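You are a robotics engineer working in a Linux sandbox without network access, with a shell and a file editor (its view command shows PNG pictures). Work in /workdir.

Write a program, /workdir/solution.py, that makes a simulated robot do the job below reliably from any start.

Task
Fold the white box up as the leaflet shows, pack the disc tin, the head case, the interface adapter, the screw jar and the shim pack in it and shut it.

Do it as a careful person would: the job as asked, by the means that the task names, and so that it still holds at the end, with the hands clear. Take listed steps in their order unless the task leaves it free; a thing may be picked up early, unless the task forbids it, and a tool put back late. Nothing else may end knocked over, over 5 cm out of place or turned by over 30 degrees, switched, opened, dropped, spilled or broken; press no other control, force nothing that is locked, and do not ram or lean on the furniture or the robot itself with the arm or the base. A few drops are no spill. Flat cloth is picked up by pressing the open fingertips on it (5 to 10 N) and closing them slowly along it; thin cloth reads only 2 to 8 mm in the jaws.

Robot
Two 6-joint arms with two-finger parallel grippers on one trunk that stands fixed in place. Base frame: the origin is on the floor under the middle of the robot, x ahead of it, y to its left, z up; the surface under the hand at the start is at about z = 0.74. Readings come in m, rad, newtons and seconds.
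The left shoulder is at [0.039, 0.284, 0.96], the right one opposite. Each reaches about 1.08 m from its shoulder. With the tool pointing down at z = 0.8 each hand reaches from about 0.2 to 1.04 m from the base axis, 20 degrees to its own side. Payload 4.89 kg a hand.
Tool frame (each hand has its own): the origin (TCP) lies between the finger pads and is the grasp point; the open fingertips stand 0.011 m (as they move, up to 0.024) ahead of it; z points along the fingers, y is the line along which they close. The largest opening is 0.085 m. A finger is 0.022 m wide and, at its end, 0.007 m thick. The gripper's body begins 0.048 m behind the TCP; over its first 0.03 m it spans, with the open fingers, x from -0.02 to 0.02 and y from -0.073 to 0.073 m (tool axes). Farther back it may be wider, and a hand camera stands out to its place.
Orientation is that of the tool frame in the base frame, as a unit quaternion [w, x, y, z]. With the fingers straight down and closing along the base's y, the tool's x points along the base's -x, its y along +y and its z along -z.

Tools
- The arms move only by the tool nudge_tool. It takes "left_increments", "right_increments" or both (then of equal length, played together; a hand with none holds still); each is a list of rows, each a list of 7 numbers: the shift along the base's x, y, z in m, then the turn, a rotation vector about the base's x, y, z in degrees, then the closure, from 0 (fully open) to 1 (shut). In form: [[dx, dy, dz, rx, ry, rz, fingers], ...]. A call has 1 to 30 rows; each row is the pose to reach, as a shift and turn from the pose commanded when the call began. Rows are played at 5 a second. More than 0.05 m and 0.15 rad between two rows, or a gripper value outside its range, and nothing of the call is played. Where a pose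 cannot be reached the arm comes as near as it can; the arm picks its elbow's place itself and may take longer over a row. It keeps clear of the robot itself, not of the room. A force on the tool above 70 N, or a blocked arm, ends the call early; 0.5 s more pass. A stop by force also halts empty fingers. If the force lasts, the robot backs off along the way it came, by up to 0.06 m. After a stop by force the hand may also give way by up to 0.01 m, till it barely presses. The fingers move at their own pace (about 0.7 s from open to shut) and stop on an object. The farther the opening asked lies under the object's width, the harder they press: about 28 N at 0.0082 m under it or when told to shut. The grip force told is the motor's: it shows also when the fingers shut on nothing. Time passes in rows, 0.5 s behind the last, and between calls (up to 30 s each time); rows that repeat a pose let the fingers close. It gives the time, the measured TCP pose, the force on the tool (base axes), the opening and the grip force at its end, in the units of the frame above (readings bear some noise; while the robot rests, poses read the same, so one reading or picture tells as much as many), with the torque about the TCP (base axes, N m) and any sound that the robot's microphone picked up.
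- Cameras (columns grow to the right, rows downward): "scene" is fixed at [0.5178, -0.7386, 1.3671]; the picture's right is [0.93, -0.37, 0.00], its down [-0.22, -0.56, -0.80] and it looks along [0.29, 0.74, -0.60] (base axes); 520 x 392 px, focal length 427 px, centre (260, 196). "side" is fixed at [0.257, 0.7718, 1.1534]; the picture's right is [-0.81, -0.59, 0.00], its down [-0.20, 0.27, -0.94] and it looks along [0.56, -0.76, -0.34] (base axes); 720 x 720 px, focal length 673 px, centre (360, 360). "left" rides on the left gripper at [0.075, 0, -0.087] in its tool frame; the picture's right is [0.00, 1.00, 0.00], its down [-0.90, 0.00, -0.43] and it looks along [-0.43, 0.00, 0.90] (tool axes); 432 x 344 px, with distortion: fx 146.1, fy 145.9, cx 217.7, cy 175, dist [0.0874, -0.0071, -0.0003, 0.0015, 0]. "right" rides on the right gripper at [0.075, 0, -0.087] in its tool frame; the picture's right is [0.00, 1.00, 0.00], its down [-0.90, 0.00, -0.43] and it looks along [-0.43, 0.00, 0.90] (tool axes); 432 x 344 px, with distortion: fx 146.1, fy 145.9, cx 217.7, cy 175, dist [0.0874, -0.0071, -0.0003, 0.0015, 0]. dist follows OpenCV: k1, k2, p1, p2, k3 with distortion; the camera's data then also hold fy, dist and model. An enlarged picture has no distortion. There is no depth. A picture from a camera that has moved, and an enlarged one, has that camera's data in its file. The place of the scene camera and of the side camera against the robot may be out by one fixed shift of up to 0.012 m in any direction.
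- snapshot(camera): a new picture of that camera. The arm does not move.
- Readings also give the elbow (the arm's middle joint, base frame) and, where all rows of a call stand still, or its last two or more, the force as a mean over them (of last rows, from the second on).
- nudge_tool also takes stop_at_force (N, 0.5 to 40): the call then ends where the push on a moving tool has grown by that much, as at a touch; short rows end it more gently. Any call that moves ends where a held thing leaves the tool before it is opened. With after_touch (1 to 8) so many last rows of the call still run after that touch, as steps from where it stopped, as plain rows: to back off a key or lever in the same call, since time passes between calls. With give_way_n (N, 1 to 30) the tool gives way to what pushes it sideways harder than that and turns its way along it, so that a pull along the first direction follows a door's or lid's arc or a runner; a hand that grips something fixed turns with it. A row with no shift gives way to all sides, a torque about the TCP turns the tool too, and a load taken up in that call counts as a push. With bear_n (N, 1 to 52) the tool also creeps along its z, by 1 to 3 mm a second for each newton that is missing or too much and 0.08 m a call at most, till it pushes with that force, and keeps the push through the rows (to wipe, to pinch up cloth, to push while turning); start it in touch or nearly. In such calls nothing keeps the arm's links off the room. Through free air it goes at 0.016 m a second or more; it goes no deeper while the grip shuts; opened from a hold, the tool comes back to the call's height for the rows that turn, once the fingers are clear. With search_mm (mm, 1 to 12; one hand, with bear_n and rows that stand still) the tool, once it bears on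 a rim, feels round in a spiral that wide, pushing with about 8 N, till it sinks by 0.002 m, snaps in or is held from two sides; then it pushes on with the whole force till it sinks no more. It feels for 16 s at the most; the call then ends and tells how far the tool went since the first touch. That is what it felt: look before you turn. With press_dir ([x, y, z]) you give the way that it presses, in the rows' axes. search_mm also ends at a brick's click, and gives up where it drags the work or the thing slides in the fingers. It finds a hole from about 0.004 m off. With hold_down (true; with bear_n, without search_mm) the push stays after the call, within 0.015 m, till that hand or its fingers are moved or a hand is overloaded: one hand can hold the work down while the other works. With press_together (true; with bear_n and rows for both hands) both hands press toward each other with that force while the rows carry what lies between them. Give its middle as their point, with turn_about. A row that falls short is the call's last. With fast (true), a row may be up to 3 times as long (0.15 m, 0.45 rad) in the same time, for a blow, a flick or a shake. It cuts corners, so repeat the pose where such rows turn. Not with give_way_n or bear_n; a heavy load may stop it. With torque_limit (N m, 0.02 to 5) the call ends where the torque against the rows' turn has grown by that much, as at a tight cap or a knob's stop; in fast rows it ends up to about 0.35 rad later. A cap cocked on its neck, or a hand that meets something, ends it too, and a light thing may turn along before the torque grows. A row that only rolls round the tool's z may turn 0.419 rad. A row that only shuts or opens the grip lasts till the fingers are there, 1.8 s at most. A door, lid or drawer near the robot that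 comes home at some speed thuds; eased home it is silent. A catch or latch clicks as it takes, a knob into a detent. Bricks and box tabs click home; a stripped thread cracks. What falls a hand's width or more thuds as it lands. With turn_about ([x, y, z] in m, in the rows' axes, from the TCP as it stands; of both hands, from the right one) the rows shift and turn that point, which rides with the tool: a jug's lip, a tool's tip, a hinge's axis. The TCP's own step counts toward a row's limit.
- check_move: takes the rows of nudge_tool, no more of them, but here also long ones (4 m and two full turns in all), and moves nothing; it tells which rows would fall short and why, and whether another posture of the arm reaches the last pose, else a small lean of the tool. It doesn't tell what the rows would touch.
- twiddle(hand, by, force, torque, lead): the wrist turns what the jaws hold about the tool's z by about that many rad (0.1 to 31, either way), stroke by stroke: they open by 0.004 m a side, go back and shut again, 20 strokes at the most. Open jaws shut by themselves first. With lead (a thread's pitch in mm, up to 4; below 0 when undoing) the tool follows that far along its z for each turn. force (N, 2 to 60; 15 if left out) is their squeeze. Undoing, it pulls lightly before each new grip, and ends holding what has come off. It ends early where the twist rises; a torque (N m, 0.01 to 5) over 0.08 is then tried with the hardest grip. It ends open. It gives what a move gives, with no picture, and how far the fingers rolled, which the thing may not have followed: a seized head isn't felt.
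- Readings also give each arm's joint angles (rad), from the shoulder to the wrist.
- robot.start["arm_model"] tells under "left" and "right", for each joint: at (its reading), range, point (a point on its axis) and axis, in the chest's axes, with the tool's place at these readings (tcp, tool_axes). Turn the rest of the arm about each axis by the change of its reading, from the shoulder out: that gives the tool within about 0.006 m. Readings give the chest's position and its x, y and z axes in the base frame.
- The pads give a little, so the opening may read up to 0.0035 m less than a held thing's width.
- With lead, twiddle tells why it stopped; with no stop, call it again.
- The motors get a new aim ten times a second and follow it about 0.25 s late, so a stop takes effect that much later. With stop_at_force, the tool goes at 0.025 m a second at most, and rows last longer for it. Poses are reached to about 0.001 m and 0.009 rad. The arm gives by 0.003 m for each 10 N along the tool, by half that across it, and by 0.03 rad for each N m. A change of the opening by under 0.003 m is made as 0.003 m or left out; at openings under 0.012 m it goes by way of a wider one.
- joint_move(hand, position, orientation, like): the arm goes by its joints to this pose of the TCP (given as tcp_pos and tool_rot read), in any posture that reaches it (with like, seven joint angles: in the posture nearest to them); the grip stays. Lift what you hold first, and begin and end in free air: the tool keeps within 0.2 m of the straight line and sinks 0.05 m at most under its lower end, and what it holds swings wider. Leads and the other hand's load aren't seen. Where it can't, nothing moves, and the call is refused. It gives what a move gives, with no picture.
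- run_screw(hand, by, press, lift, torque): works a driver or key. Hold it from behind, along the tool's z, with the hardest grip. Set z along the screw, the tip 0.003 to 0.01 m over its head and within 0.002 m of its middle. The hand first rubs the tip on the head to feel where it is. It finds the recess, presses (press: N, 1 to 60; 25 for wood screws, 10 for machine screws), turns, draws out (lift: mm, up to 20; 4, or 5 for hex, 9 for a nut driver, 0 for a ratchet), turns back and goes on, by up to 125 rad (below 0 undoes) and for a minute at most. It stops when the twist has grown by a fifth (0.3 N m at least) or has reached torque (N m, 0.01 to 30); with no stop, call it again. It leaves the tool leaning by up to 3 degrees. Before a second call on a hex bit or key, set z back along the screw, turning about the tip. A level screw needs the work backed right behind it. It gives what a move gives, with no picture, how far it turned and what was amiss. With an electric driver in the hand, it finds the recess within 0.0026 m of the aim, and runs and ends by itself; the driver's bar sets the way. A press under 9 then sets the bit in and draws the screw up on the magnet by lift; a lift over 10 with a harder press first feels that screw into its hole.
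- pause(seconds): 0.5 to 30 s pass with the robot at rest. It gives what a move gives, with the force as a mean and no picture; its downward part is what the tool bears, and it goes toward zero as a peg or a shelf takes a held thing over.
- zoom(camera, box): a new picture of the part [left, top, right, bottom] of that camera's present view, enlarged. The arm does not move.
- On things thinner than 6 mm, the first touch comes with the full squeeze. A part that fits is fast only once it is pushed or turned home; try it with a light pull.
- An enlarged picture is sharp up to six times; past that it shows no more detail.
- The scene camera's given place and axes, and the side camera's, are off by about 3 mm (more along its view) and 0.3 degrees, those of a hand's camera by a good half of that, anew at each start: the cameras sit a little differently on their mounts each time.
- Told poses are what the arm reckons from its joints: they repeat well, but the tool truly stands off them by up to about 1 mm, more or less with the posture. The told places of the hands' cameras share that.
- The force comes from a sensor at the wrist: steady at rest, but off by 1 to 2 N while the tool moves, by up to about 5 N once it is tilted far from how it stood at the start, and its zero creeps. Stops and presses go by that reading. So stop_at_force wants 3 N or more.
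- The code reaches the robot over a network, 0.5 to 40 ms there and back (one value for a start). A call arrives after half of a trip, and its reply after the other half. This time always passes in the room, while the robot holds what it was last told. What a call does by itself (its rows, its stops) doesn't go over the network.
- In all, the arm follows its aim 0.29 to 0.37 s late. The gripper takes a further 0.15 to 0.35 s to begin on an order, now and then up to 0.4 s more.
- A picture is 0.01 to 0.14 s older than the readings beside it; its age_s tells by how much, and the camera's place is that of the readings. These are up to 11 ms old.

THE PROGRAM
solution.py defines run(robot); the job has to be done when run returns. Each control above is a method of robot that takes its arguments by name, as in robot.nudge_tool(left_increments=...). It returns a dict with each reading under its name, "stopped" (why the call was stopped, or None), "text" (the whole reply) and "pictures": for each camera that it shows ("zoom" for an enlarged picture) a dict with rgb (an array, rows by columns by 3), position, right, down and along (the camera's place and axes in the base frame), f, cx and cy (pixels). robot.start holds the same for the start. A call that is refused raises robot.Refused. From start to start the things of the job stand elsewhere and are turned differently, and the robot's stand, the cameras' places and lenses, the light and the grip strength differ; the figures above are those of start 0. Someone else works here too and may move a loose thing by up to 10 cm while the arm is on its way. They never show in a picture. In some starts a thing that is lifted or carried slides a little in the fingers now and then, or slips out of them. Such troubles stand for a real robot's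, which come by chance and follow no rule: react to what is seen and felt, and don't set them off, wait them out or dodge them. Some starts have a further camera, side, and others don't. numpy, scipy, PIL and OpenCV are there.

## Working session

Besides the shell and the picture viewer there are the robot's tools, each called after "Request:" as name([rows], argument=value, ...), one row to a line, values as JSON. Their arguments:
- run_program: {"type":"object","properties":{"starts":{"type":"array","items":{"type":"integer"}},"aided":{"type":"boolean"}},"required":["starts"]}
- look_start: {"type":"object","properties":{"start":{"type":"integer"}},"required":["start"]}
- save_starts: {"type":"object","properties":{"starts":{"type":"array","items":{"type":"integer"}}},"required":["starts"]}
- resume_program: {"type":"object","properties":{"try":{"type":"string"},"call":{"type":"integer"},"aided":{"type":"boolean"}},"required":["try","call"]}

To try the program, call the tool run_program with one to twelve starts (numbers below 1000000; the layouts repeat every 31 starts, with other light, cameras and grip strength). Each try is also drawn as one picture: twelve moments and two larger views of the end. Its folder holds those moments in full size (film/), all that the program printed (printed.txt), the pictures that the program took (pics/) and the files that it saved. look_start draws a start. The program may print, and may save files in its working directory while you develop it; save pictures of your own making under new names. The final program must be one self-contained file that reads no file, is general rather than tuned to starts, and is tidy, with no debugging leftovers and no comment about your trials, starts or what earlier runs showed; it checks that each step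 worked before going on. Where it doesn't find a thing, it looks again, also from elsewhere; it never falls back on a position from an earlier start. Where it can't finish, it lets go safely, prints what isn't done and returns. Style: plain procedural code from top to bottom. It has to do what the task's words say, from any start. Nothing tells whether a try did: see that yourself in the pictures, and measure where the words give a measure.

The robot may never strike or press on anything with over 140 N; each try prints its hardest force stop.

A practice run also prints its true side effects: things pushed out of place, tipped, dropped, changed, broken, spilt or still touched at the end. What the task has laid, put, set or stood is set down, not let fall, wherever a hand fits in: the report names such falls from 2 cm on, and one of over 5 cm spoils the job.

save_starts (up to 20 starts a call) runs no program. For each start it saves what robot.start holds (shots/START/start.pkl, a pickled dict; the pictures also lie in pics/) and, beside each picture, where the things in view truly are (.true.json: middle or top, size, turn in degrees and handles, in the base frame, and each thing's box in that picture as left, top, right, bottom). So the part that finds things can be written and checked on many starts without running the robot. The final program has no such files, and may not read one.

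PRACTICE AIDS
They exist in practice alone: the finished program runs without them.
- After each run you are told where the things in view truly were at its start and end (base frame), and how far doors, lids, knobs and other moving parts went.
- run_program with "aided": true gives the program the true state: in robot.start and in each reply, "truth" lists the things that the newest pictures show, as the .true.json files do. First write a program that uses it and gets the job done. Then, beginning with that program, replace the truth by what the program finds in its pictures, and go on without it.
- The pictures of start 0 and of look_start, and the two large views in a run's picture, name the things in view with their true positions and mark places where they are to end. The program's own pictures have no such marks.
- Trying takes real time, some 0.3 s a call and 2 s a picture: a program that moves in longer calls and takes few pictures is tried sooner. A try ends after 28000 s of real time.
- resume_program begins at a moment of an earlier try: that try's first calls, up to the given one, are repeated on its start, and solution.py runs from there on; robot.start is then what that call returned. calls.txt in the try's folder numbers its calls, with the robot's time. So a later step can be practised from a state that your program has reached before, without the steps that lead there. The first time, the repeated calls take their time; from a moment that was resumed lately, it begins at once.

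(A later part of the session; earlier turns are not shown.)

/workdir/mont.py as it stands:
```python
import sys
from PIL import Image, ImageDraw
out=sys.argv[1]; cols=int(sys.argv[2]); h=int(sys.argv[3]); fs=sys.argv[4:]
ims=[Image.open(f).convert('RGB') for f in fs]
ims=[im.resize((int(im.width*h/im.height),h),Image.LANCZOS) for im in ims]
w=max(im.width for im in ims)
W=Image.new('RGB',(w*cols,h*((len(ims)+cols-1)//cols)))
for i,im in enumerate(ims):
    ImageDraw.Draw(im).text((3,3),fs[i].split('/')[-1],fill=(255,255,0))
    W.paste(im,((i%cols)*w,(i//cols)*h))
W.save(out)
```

Request:
resume_program(try="029_start1", call=101, aided=true)

```text
start 1: the program ran to its end; ended at 287 s after 17 calls; force stops 0; side effects: none; picture: runs/031_start1/film.png
truly, at the start (base frame, m): white box middle [0.762, -0.059, 0.741], turned -4.0 degrees; disc tin middle [0.851, 0.344, 0.748], turned -104.0 degrees; white box inside top [0.762, -0.057, 0.743], turned -4.0 degrees; head case middle [0.949, 0.269, 0.749], turned 97.0 degrees; interface adapter middle [0.648, -0.348, 0.748], turned -95.0 degrees; screw jar middle [0.916, -0.324, 0.75], turned 75.0 degrees; shim pack middle [0.614, -0.242, 0.748], turned 46.0 degrees; white box inner wall middle [0.752, -0.214, 0.741], turned to 0.0 degrees (shut 90.0, open 0.0); white box wall top middle [0.754, -0.187, 0.741], turned to -0.0 degrees (shut 90.0, open 0.0); white box front wall middle [0.755, -0.16, 0.741], turned to -0.0 degrees (shut 90.0, open 0.0); white box left front ear middle [0.645, -0.154, 0.741], turned to -0.0 degrees (shut 90.0, open 0.0); white box right front ear middle [0.866, -0.169, 0.741], turned to -0.0 degrees (shut 90.0, open 0.0); white box left lid wing middle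 [0.676, 0.146, 0.741], turned to 0.0 degrees (shut 90.0, open 0.0); white box left back ear middle [0.659, 0.048, 0.741], turned to 0.0 degrees (shut 90.0, open 0.0); white box left side middle [0.652, -0.052, 0.741], turned to 0.0 degrees (shut 90.0, open 0.0); white box lid middle [0.775, 0.137, 0.741], turned to 0.0 degrees (shut 90.0, open 0.0)
truly, at the end (base frame, m): white box middle [0.641, -0.014, 0.741], turned -1.0 degrees; disc tin middle [0.851, 0.344, 0.748], turned -104.0 degrees; white box inside top [0.642, -0.012, 0.743], turned -1.0 degrees; head case middle [0.949, 0.269, 0.749], turned 97.0 degrees; interface adapter middle [0.648, -0.348, 0.748], turned -95.0 degrees; screw jar middle [0.916, -0.324, 0.75], turned 75.0 degrees; shim pack middle [0.614, -0.242, 0.748], turned 46.0 degrees; white box left lid wing middle [0.542, 0.084, 0.853], turned to -1.3 degrees (shut 90.0, open 0.0); white box lid middle [0.643, 0.083, 0.85], turned to 47.6 degrees (shut 90.0, open 0.0); white box lid flap middle [0.643, 0.07, 0.94], turned to -0.0 degrees (shut 90.0, open 0.0); white box wall top middle [0.641, -0.088, 0.79], turned to 81.5 degrees (shut 90.0, open 0.0); white box front wall middle [0.641, -0.091, 0.766], turned to 89.5 degrees (shut 90.0, open 0.0); white box inner wall middle [0.641, -0.084, 0.767], turned to 97.5 degrees (shut 90.0, open 0.0); white box back wall middle [0.643, 0.078, 0.76], turned to 50.7 degrees (shut 90.0, open 0.0); white box left back ear middle [0.582, 0.057, 0.766], turned to 96.7 degrees (shut 90.0, open 0.0); white box right lid wing middle [0.743, 0.081, 0.853], turned to -1.3 degrees (shut 90.0, open 0.0)
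truly, parts that move: white box inner wall turns from 90 (shut) to 0 (open) degrees: 0 at the start, 0 to 97.6 on the way, 97.5 at the end; white box wall top turns from 90 (shut) to 0 (open) degrees: -0 at the start, -0 to 81.5 on the way, 81.5 at the end; white box front wall turns from 90 (shut) to 0 (open) degrees: -0 at the start, -0 to 89.5 on the way, 89.5 at the end; white box left front ear turns from 90 (shut) to 0 (open) degrees: -0 at the start, -0 to -0 on the way, -0 at the end; white box right front ear turns from 90 (shut) to 0 (open) degrees: -0 at the start, -0 to -0 on the way, -0 at the end; white box left lid wing turns from 90 (shut) to 0 (open) degrees: 0 at the start, -3.9 to 1.4 on the way, -1.3 at the end; white box left back ear turns from 90 (shut) to 0 (open) degrees: 0 at the start, 0 to 96.7 on the way, 96.7 at the end; white box left side turns from 90 (shut) to 0 (open) degrees: 0 at the start, 0 to 88.8 on the way, 88.7 at the end
```

```bash
cd /workdir && cat runs/031_start1/log.txt; python3 mont.py m.png 4 330 runs/031_start1/pics/*zoom.png
```

```text
[5] under  l p[-123  224  -12] F[-1.7 -2.5  0.1] ([0.64, -0.012, 0.741], 1.0, 0) 
[7] lid up  l p[  0  25 171] F[-0.6 -0.1  1.9] ([0.641, -0.012, 0.741], 0.0, 0) BaWa 91, Li 34
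[9]    peek  l p[  0  25 171] F[-0.6 -0.1  1.9] ([0.641, -0.012, 0.741], 0.0, 0) BaWa 91, Li 34
[10] F off  l p[  1  25 170] F[-1.1 -0.5  2.2] ([0.641, -0.012, 0.742], 0.0, 0) BaWa 91, Li 34
[12] lid down  l p[  1 -37  91] F[-1.   0.7  3.6] ([0.642, -0.014, 0.741], -1.0, 0) BaWa 91?, LeLiWi -4, Li 82, RiLiWi -4
[13]    peek  l p[  1 -37  91] F[-1.   0.7  3.6] ([0.642, -0.014, 0.741], -1.0, 0) BaWa 91?, LeLiWi -4, Li 82, RiLiWi -4
[14] rest  l p[-51 208 144] F[-0.5 -2.7  2.6] ([0.641, -0.014, 0.741], -1.0, 0) BaWa 51, Li 48
[15]    peek  l p[-51 208 144] F[-0.5 -2.7  2.6] ([0.641, -0.014, 0.741], -1.0, 0) BaWa 51, Li 48
[17]    peek  l p[-51 208 144] F[-0.5 -2.7  2.7] ([0.641, -0.014, 0.741], -1.0, 0) BaWa 51, Li 48
```

View /workdir/m.png

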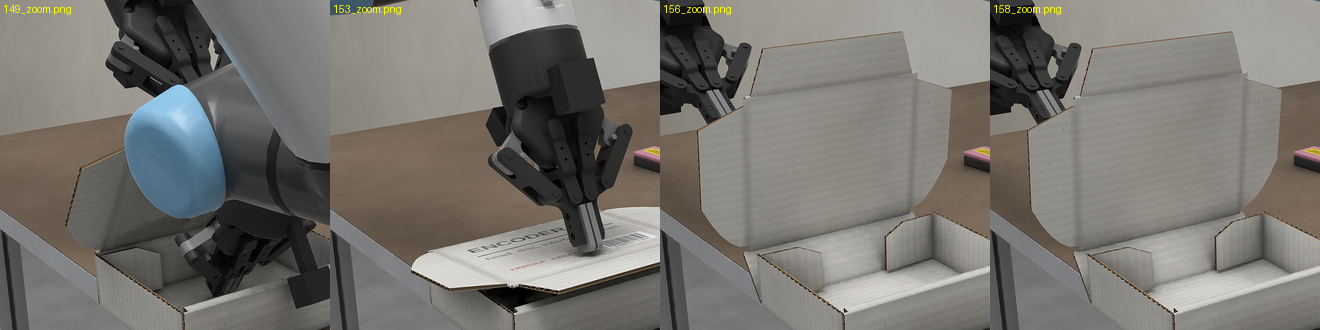

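```bash
cd /workdir; ls; ls runs | tail -20; ls dev
```

```text
__pycache__
boxm.py
dev
dry.py
geo.py
m.png
mk.sh
mont.py
ortho.py
pics
runs
sheet0.png
sheet1.png
shots
solution.py
start0
survey.py
012_start23
013_start1
014_start1
015_start1
016_start1
017_start1
018_start1
019_start1
020_start1
021_start1
022_start1
023_start1
024_start1
025_start1
026_start1
027_start1
028_start1
029_start1
030_start1
031_start1
e1.py
e10.py
e11.py
e12.py
e13.py
e14.py
e15.py
e16.py
e17.py
e18.py
e18m.py
e19.py
e2.py
e20.py
e21.py
e3.py
e4.py
e5.py
e6.py
e7.py
e8.py
e9.py
lib0.py
st.py
```

```bash
cd /workdir; cat dev/lib0.py; cat dev/st.py
```

```text
import numpy as np, cv2, time, re
from scipy.spatial.transform import Rotation as Rot
HANDS=('left','right')
S={}
np.set_printoptions(suppress=True)
_log=open('log.txt','w')
def print(*a):
    _log.write(' '.join(map(str,a))+'\n'); _log.flush()
def quatR(q): return Rot.from_quat([q[1],q[2],q[3],q[0]]).as_matrix()
def Rquat(R):
    q=Rot.from_matrix(R).as_quat(); return [float(q[3]),float(q[0]),float(q[1]),float(q[2])]
def rv(v): return Rot.from_rotvec(np.asarray(v,float)).as_matrix()
def Rx(a): return rv([np.radians(a),0,0])
def Ry(a): return rv([0,np.radians(a),0])
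def Rz(a): return rv([0,0,np.radians(a)])
DOWN=np.diag([-1.,1,-1])
def init(robot):
    S['robot']=robot; S['r']=robot.start; S['cmd']={}; S['grip']={}; S['truth']={}; S['n']=0
    for h in HANDS:
        S['cmd'][h]=pose(h); S['grip'][h]=float(np.clip(1-robot.start[h+'_opening']/0.085,0,1)) if robot.start[h+'_opening']>0.006 else 1.0
    note(robot.start)
def note(r):
    S['n']+=1
    if 'left_tcp_pos' in r: S['r']=r
    for t in r.get('truth',[]): S['truth'][t['name']]=t; t['n']=S['n']
    return r
def pose(h):
    r=S['r']; return np.array(r[h+'_tcp_pos'],float),quatR(r[h+'_tool_rot'])
def force(h): return np.array(S['r'][h+'_ft_force'],float)
def sync(h): S['cmd'][h]=pose(h)
def play(paths,v=0.045,w=0.145,**kw):
    """paths: hand -> list of (p,R,grip) waypoints (equal length)"""
    for h in paths: sync(h)
    hs=list(paths); n=len(paths[hs[0]]); rows={h:[] for h in hs}
    prev={h:(*S['cmd'][h],S['grip'][h]) for h in hs}
    for i in range(n):
        k=1; nxt={}
        for h in hs:
            p,R,g=paths[h][i]
            p=prev[h][0] if p is None else np.asarray(p,float); R=prev[h][1] if R is None else R; g=prev[h][2] if g is None else g
            nxt[h]=(p,R,g)
            k=max(k,int(np.ceil(np.linalg.norm(p-prev[h][0])/v-1e-6)),int(np.ceil(Rot.from_matrix(R@prev[h][1].T).magnitude()/w-1e-6)))
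        for h in hs:
            d=Rot.from_matrix(nxt[h][1]@prev[h][1].T).as_rotvec()
            for j in range(1,k+1):
                t=j/k; rows[h].append((prev[h][0]+t*(nxt[h][0]-prev[h][0]),rv(d*t)@prev[h][1],nxt[h][2]))
        prev=nxt
    N=len(rows[hs[0]]); i=0
    while i<N:
        m=min(30,N-i)
        args={}
        while True:
            if all(Rot.from_matrix(x[1]@S['cmd'][h][1].T).magnitude()<2.9 for h in hs for x in rows[h][i:i+m]): break
            m-=1
        for h in hs:
            p0,R0=S['cmd'][h]
            args[h+'_increments']=[[*map(float,p-p0),*map(float,np.degrees(Rot.from_matrix(R@R0.T).as_rotvec())),float(g)] for p,R,g in rows[h][i:i+m]]
        r=note(S['robot'].nudge_tool(**args,**kw))
        for h in hs:
            S['cmd'][h]=rows[h][i+m-1][:2]; S['grip'][h]=rows[h][i+m-1][2]
        extra=[l for l in r['text'].split('\n') if not l.startswith(('time_s','left_','right_','chest','left joints','right joints','stops so far'))]
        if (r['stopped'] or extra) and 'as much as was asked' not in str(r['stopped']): print('  #',S['n']-1,str(extra)[:250])
        if r['stopped'] or 'bear_n' in kw:
            for h in hs: sync(h)
            if r['stopped'] and 'held thing left' in r['stopped'] and not S.get('carrying'):
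                k=int(re.search(r'stopped in row (\d+)',r['text']).group(1)); i+=max(1,k-1); continue
            if r['stopped']: return r
        i+=m
    return r
def move(h,p=None,R=None,g=None,**kw): return play({h:[(p,R,g)]},**kw)
def snap(c): return note(S['robot'].snapshot(camera=c))['pictures'][c]
def zoom(c,box): return note(S['robot'].zoom(camera=c,box=[int(b) for b in box]))['pictures']['zoom']
def project(pic,P):
    d=np.asarray(P,float)-pic['position']; z=d@pic['along']; x=d@pic['right']/z; y=d@pic['down']/z
    if pic.get('dist') is not None:
        k1,k2,p1,p2,k3=pic['dist']; r2=x*x+y*y; s=1+k1*r2+k2*r2**2+k3*r2**3
        x,y=x*s+2*p1*x*y+p2*(r2+2*x*x),y*s+p1*(r2+2*y*y)+2*p2*x*y
    return np.stack([pic['f']*x+pic['cx'],pic.get('fy',pic['f'])*y+pic['cy']],-1)
def zoomat(c,P,size):
    pic={k:np.array(v) if isinstance(v,list) else v for k,v in S['cams'][c].items()}
    u=project(pic,P); r=size/2*pic['f']/np.linalg.norm(np.asarray(P)-pic['position']); H,W=pic['rgb'].shape[:2]
    return zoom(c,[max(0,u[0]-r*W/H),max(0,u[1]-r),min(W,u[0]+r*W/H),min(H,u[1]+r)])
def boxframe():
    b=S['truth']['white box']; c=np.array(b['centre'],float); c[2]=0.74
    return c,Rz(b['yaw'])
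def angles():
    T=S['truth']; b=T['white box']
    return str((b['centre'],b['yaw'],b['tilt']))+' '+', '.join('%s %.0f%s'%(''.join(w[0].upper()+w[1:2] for w in n[10:].split()),t['now'],'' if t['n']==S['n'] else '?') for n,t in sorted(T.items()) if 'now' in t and abs(t['now'])>1.9 and not any(k in n for k in S.get('hide',())))
def ik(h,p,R):
    """joint angles (6) in the starting posture and the stretch of the arm (1 = straight)"""
    s=1 if h=='left' else -1
    W=np.asarray(p,float)-0.242*R[:,2]-[0.06,0.42*s,0.96]
    d=np.hypot(W[0],W[1]); phi=np.arctan2(W[1],W[0])+s*np.arcsin(min(1,0.134/d))
    u=np.array([np.cos(phi),np.sin(phi),0]); n=np.array([-u[1],u[0],0])
    a5=np.cross(R[:,2],n); sn=np.linalg.norm(a5); a5/=sn
    P=W-0.1*a5; r,z=P@u,P[2]; D=np.hypot(r,z)
    el=np.arccos(np.clip((D*D-0.425**2-0.392**2)/(2*0.425*0.392),-1,1))
    q2=np.arctan2(r,z)-np.arctan2(0.392*np.sin(el),0.425+0.392*np.cos(el))
    q4=q2+el+np.arctan2(a5[2],a5@u)
    q5=np.arccos(np.clip(-s*R[:,2]@n,-1,1))
    q6=s*np.arctan2(np.cross(-a5,R[:,0])@(-R[:,2]),-a5@R[:,0])
    return np.array([-s*phi,q2,el,q4,q5,q6]),D/0.817
def touch(h,d,dist,f=4,v=0.004):
    p,R=pose(h)
    return move(h,p+np.asarray(d,float)*dist,None,None,v=v,stop_at_force=f)
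def bear(h,f,n=6,**kw):
    p,R=pose(h)
    return play({h:[(p,R,None)]*n},bear_n=f,**kw)
def show(tag,h=None):
    s='[%d] %s '%(S['n']-1,tag)
    for k in ([h] if h else HANDS): s+=' %s p%s F%s'%(k[0],np.round(S['Rb'].T@(pose(k)[0]-S['c'])*1000).astype(int),np.round(S['Rb'].T@force(k),1))
    print(s,angles())

UP=np.array([0,0,1.])
def unit(v): v=np.asarray(v,float); return v/np.linalg.norm(v)
def orient(z,x):
    z=unit(z); x=unit(np.asarray(x,float)-z*(z@x)); return np.stack([x,np.cross(z,x),z],1)
def lean(az,tilt,cam=1):
    """wrist displaced toward azimuth az (box frame); cam=1: camera on the upper side"""
    u=np.array([np.cos(np.radians(az)),np.sin(np.radians(az)),0]); a=np.radians(tilt)
    return orient(-u*np.sin(a)-UP*np.cos(a),cam*(-u*np.cos(a)+UP*np.sin(a)))
def at(P,R,pt=(0,0,24),g=None):
    """waypoint that puts the tool point pt (mm) on the box-frame point P (mm)"""
    return S['c']+S['Rb']@(np.asarray(P,float)-R@np.asarray(pt,float))/1000,S['Rb']@R,g
def rel(h,d,g=None): return pose(h)[0]+S['Rb']@np.asarray(d,float)/1000,None,g
def reframe(): S['c'],S['Rb']=boxframe()
def look(cam,P=(0,0,30),size=0.35):
    if cam not in S['cams']: S['cams'][cam]=snap(cam)
    zoomat(cam,S['c']+S['Rb']@np.array(P)/1000,size)
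def hold(h,P,R,f=20,g=1):
    low=(11*np.sign(-R[2,0]) if abs(R[2,0])>0.02 else 0,0,24)
    play({h:[at(np.add(P,[0,0,70]),R,low,g),at(np.add(P,[0,0,22]),R,low,g)]})
    play({h:[at(np.add(P,[0,0,1]),R,low,g)]},v=0.006)
    bear(h,f,n=4,hold_down=True,press_dir=[0,0,-1])
def corner(H,u,L,th,tilt,s=12.5):
    t=np.radians(th); a=np.radians(tilt); e=u*np.cos(t)+UP*np.sin(t); n=u*np.sin(t)-UP*np.cos(t)
    return np.asarray(H,float)+L*e+1.5*n-s*(e if th>90-tilt else u*np.sin(a)+UP*np.cos(a))
def slant(az,tilt,axis=(0,1,0),cam=1):
    """wrist toward az; the flat +x face of the fingers holds the crease direction"""
    u=np.array([np.cos(np.radians(az)),np.sin(np.radians(az)),0]); a=np.radians(tilt)
    z=-u*np.sin(a)-UP*np.cos(a); x=np.cross(z,axis); return orient(z,cam*x*np.sign(x[2]))
TIP=np.array([[x,y,z] for x in(-11,11) for y,z in((-6,24),(6,24),(-13,18),(13,18))],float)
def lead(R,d):
    """the point of the shut fingertips that is foremost in direction d"""
    return TIP[np.argmax(TIP@R.T@np.asarray(d,float))]
def arc(H,u,R,a0,a1,rho=36,step=6):
    """waypoints of shut fingertips that swing a flap (hinge point H, lying along u) from angle a0 to a1"""
    out=[]
    for a in np.radians(np.linspace(a0,a1,int(np.ceil(abs(a1-a0)/step))+1)):
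        e=np.cos(a)*u+np.sin(a)*UP; n=-np.sin(a)*u+np.cos(a)*UP
        out.append(at(np.asarray(H,float)+rho*e-n*(1.5+max(TIP@R.T@n)-R@top(R)@n),R,top(R)))
    return out
X=np.array([1.,0,0]); Y=np.array([0,1.,0])
def top(R): return np.array([11*np.sign(R[2,0]),0,24])
F,B='right','left'; CB=(11,0,24)
class Stop(Exception): pass
def up(h,d=90,g=None): return rel(h,[0,0,d],g)
def carry(target,yaw):
    reframe(); c,Rb=S['c'],S['Rb']
    RL=Rz(-90)@DOWN; RR=Rz(90)@DOWN; T=(0,0,11)
    play({B:[at([0,322,70],RL,T,0),at([0,322,12],RL,T)],F:[at([0,-192,70],RR,T,0),at([0,-192,12],RR,T)]})
    play({B:[at([0,318,0.8],RL,T)],F:[at([0,-187,0.8],RR,T)]},v=0.004)
    play({B:[at([0,314.5,0.8],RL,T)],F:[at([0,-182.5,0.8],RR,T)]},v=0.002); show('clamped')
    a0=np.degrees(np.arctan2(Rb[1,0],Rb[0,0])); path={B:[],F:[]}
    for t in np.linspace(0,1,int(max(np.linalg.norm(target-c)/0.012,abs(yaw-a0)/3))+2)[1:]:
        S['c'],S['Rb']=c+t*(target-c),Rz(a0+t*(yaw-a0))
        path[B].append(at([0,314.5,0.8],RL,T)); path[F].append(at([0,-182.5,0.8],RR,T))
    play(path); show('carried')
    play({B:[at([0,322,2],RL,T),at([0,322,90],RL,T)],F:[at([0,-192,2],RR,T),at([0,-192,90],RR,T)]},v=0.03); show('free')
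RF=lean(-90,20,-1); RBH=lean(90,20,-1)
def wait(t): note(S['robot'].pause(seconds=t))
def far_side(t=10):
    reframe(); R=slant(55,53)
    play({F:[at([-105,0,90],RF,g=1),at([-105,0,12],RF,CB)],B:[at([140,30,110],R,CB,1),at([142,30,60],R,CB)]})
    play({F:[at([-105,0,-12],RF,CB)]},v=0.005); show('seesaw')
    play({B:[at([140,30,25],R,CB),at([118,30,20],R,CB)]},v=0.015)
    play({F:[at([-105,0,20],RF,CB)]},v=0.008); show('released')
    hold(F,[10,-40,3],RF,25); show('held'); reframe()
    H=[86.5,30,1.5]
    play({B:arc(H,X,R,35,152,step=8)},v=0.01); wait(t); show('far side',B)
    play({B:arc(H,X,R,146,60,step=15)+[at([130,30,100],R,CB)]}); show('rest',B)
def near_side(t=10):
    R=slant(140,48,cam=-1); H=[-86.5,30,1.5]
    play({B:[at([0,130,110],Rx(-35)@DOWN),at([-145,30,70],R,top(R)),at([-145,30,-16],R,top(R))]})
    play({B:arc(H,-X,R,-22,152,step=8)},v=0.01); wait(t); show('near side',B)
    play({B:arc(H,-X,R,146,60,step=15)+[at([-130,30,100],R,top(R))]}); show('rest',B)
def mix(R0,R1,t): return rv(Rot.from_matrix(R1@R0.T).as_rotvec()*np.clip(t,0,1))@R0
def tipat(P,R,n):
    P=np.asarray(P)-n*(max(TIP@R.T@n)-24*R[:,2]@n)
    P[2]=max(P[2],5+24*R[2,2]-min(TIP@R[2]))
    return at(P,R,g=1)
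def ang(n): return S['truth'].get('white box '+n,{}).get('now',90)
def ear(h,sx,sy,to=152,side=82,t=0):
    R0=slant(sy*(90-45*sx),35,cam=sx); sg=np.radians(side)
    s=np.array([sx*np.cos(sg),0,np.sin(sg)]); m=np.array([-sx*np.sin(sg),0,np.cos(sg)])
    def way(e,dz=0):
        a=np.radians(e); d=sy*Y*np.cos(a)+m*np.sin(a); n=-sy*Y*np.sin(a)+m*np.cos(a)
        return tipat(np.array([sx*86.5,sy*73.2,1.5+dz])+10*s+40*d-1.5*n,mix(R0,DOWN,(e-20)/70),n)
    play({h:[way(-35,75),way(-35)]})
    play({h:[way(e) for e in np.r_[-20:50:10,52:to:12,to]]},v=0.012); t and wait(t); show('ear',h)
    play({h:[way(e) for e in(125,100,75,55)]+[way(55,70)]},v=0.03); show('rest',h)
def swap(h,P):
    k=B if h==F else F
    hold(h,P,RF if h==F else RBH,25)
    play({k:[up(k,80)]}); show('swapped')
def grip_g(w): return 1-w/85
def tipz(w): return 24-57+np.sqrt(57**2-max(w/2-6,0)**2)
def ey(a): a=np.radians(a); return np.array([0,-np.cos(a),np.sin(a)])
def prebend():
    def way(a,f,out=0,g=None):
        e=ey(a+f); n=ey(a+f+90); P=np.array([-65,-76.7,1.5])+48*ey(a)+6.8*ey(a+f-min(13,f/2))+26*e
        z=unit(X-0.36*e-n*0.47*max(0,1-(a+f)/85))
        return at(P-out*X,orient(z,-e),g=g)
    def via(pts,n=4): return [way(*(np.array(p)+(np.array(q)-p)*t)) for p,q in zip(pts,pts[1:]) for t in np.linspace(0,1,n+1)[1:]]
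    p,R,g=way(0,0,40,0.68)
    play({F:[(p+[-0.02,0,0.09],R,g),(p,R,g),way(0,0)]}); show('fork',F)
    play({F:via([(0,0),(88,0)],12)},v=0.012); show('wall up',F)
    play({F:[way(88,0,g=1)]*3}); show('gripped %.1f'%(S['r'][F+'_opening']*1000),F)
    play({F:via([(88,0),(94,35)],5)},v=0.012); show('bent',F)
    play({F:via([(94,35),(70,52),(45,78)])},v=0.012); show('back',F)
    play({F:via([(45,78),(20,112),(8,140)])},v=0.012); wait(5); show('creased %.1f'%(S['r'][F+'_opening']*1000),F); look('side')
    play({F:via([(8,140),(30,88)],6)},v=0.012)
    play({F:[way(30,88,g=0.65)]*3+[way(30,88,55)]}); show('let go',F)
def close_wall():
    def way(P,t,w): return at([0,*P],Rx(t)@DOWN,(0,-w/2,tipz(w)),grip_g(w))
    def vee(f):
        b=min(f,90); l=np.interp(f,[100,125,140],[23,28,38])
        I=(np.array([0,-76.7,49.5])+6.8*ey(90+b)+l*ey(90+f)+np.interp(f,[64,90,120,135],[-1.5,2.5,2.5,0])*ey(180+f))[1:]
        O=np.array([-76.7,np.interp(f,[64,90,120,140],[34,31,28,19])]); d=I-O
        return way(O,np.degrees(np.arctan2(d[1],d[0])),np.hypot(*d))
    def tell(s): show(s+' %.1f %s'%(S['r'][F+'_opening']*1000,S['r'][F+'_grip_force']),F)
    play({F:[(pose(F)[0]+[0,0,0.08],None,0),way((-150,60),40,85),way((-135,14),40,85)]}); show('behind',F)
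    P=[way((-76.7,1.5)+33*ey(a)[1:]-0.5*ey(a+90)[1:],np.interp(a,[54,87],[40,52]),85) for a in(30,42,54,64,72,80,86)]
    play({F:P+[way((-79,34),52,w) for w in range(80,44,-5)]+[vee(60)]},v=0.008); tell('nested')
    for fs in((66,72,78,84,90),(97,104,111,118),(124,129),(133,137,140)):
        play({F:[vee(f) for f in fs]},v=0.006); tell('close %d'%fs[-1])
    play({F:[way((-78.5,z),0,w) for z,w in((15,33),(10,33),(5.5,33))]},v=0.006); tell('low')
    for ws in((29,26),(22,19),(16,13),(10,6)):
        play({F:[way((min(-78.5,-73.3-w/2),np.interp(w,[10,28],[8.5,5.5])),0,w) for w in ws]},v=0.006); tell('pinch %d'%ws[-1])
        if np.linalg.norm(force(F))>40: return
    play({F:[(None,None,1)]*3}); tell('pinch')
def ez(a): a=np.radians(a); return np.array([0,np.cos(a),np.sin(a)])
def lidpt(bw,lc,a,d=0,x=0): return np.array([x,76.5,1.5])+48*ez(bw)+a*ez(bw+lc)+d*ez(bw+lc+90)
def tell(s,h): show(s+' %.1f %s'%(S['r'][h+'_opening']*1000,S['r'][h+'_grip_force']),h)
def raise_lid():
    RH=lean(-90,36,-1); hold(F,[0,14,3],RH,25)
    def way(T,out=0):
        bw=min(T-np.clip(T/3,0,8),90); R=lean(np.interp(T,[55,100],[150,90]),np.interp(T,[55,100,170],[52,58,25]),-1)
        return at(lidpt(bw,T-bw,np.interp(T,[90,120],[90,125]),-np.interp(T,[0,60,100],[28,16,10]),np.interp(T,[85,115],[-100,0])-out),R,g=1)
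    p=way(-3,45)
    play({B:[(p[0]+[0,0,0.12],p[1],1),p,way(0,6)]}); show('under',B)
    play({B:[way(T) for T in range(4,129,4)]},v=0.02); show('lid up',B); peek()
    play({F:[(pose(F)[0]-0.1*pose(F)[1][:,2],None,None),at([0,-190,130],RH)]}); show('F off',B)
    play({B:[way(T) for T in range(132,177,4)]},v=0.02); wait(6); show('lid down',B); peek()
    p=way(100)
    play({B:[way(T) for T in range(172,99,-8)]+[(p[0]+S['Rb']@[0,0.12,-0.02],None,None)]},v=0.02); show('rest',B); peek(); wait(10); peek()
def peek():
    look('side',(0,110,110),0.3); show('   peek',B)
def wing(s,bw,lc,to=105):
    def way(w,g=None,up=0):
        D=s*X*np.cos(np.radians(w))+ez(bw+lc+90)*np.sin(np.radians(w))
        return at(lidpt(bw,lc,98+up,0,s*82.2)+21*D,orient(-ez(bw+lc),-s*D),g=g)
    play({B:[way(0,0.45,110),way(0)]}); show('over wing',B)
    play({B:[way(0,0.9)]*2+[way(w) for w in np.linspace(0,to,11)]}); tell('wing',B)
    play({B:[way(w) for w in np.linspace(to,55,5)]+[way(55,0.7)]*2+[way(55,None,110)]}); show('rest',B)
def flap(bw,lc,to=120):
    def way(f,g=None,up=0):
        b=bw-0.2*f; e=ez(b+lc+f); z=unit(-e-0.36*X)
        return at(lidpt(b,lc,143.1,0,25)+15*e-up*z,orient(z,-X),g=g)
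    play({B:[way(0,0.45,70),way(0)]}); show('over flap',B)
    play({B:[way(0,1)]*2+[way(f) for f in np.linspace(0,to,16)]}); wait(2); tell('flap',B); look('side',(0,60,80),0.45)
    play({B:[way(f) for f in np.linspace(to,65,8)]+[way(65,0.65)]*2+[way(65,None,70)]}); show('rest',B)
def pinch_flap(bw,lc):
    def vee(T,f,back=0):
        k=(T-bw-lc); b,c=bw+0.65*k,lc+0.35*k
        O=lidpt(b,c,143.1-28,-1.5); I=lidpt(b,c,143.1)+28*ez(T+f)-1.5*ez(T+f+90); d=I-O; w=np.linalg.norm(d)
        R=Rx(-np.degrees(np.arctan2(d[2],-d[1])))@DOWN
        return at(O+back*Y,R,(0,w/2,tipz(w)),grip_g(w))
    T0=bw+lc; p=vee(92,60); q=vee(T0,60); q=(q[0],None,None)
    play({B:[(pose(B)[0]+[0,0.1,0.05],S['Rb']@DOWN,p[2]),(q[0]+S['Rb']@[0,0.075,0.04],p[1],p[2]),(q[0]+S['Rb']@[0,0.06,0],p[1],p[2])]}); show('behind',B)
    play({B:[(q[0]+S['Rb']@[0,0.02,0.005],None,None),p]},v=0.012); show('nested',B); look('side',(0,60,80),0.45)
    for fs in((68,76,84,92,100),(110,120,130,140),(150,160,170,178)):
        play({B:[vee(92,f) for f in fs]}); tell('close %d'%fs[-1],B)
    play({B:[(None,None,1)]*2}); wait(6); tell('pinched',B)
    play({B:[vee(92,f) for f in(150,125,100,80)]+[(q[0]+S['Rb']@[0,0.06,0.03],p[1],p[2])]},v=0.025); show('rest',B)
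```

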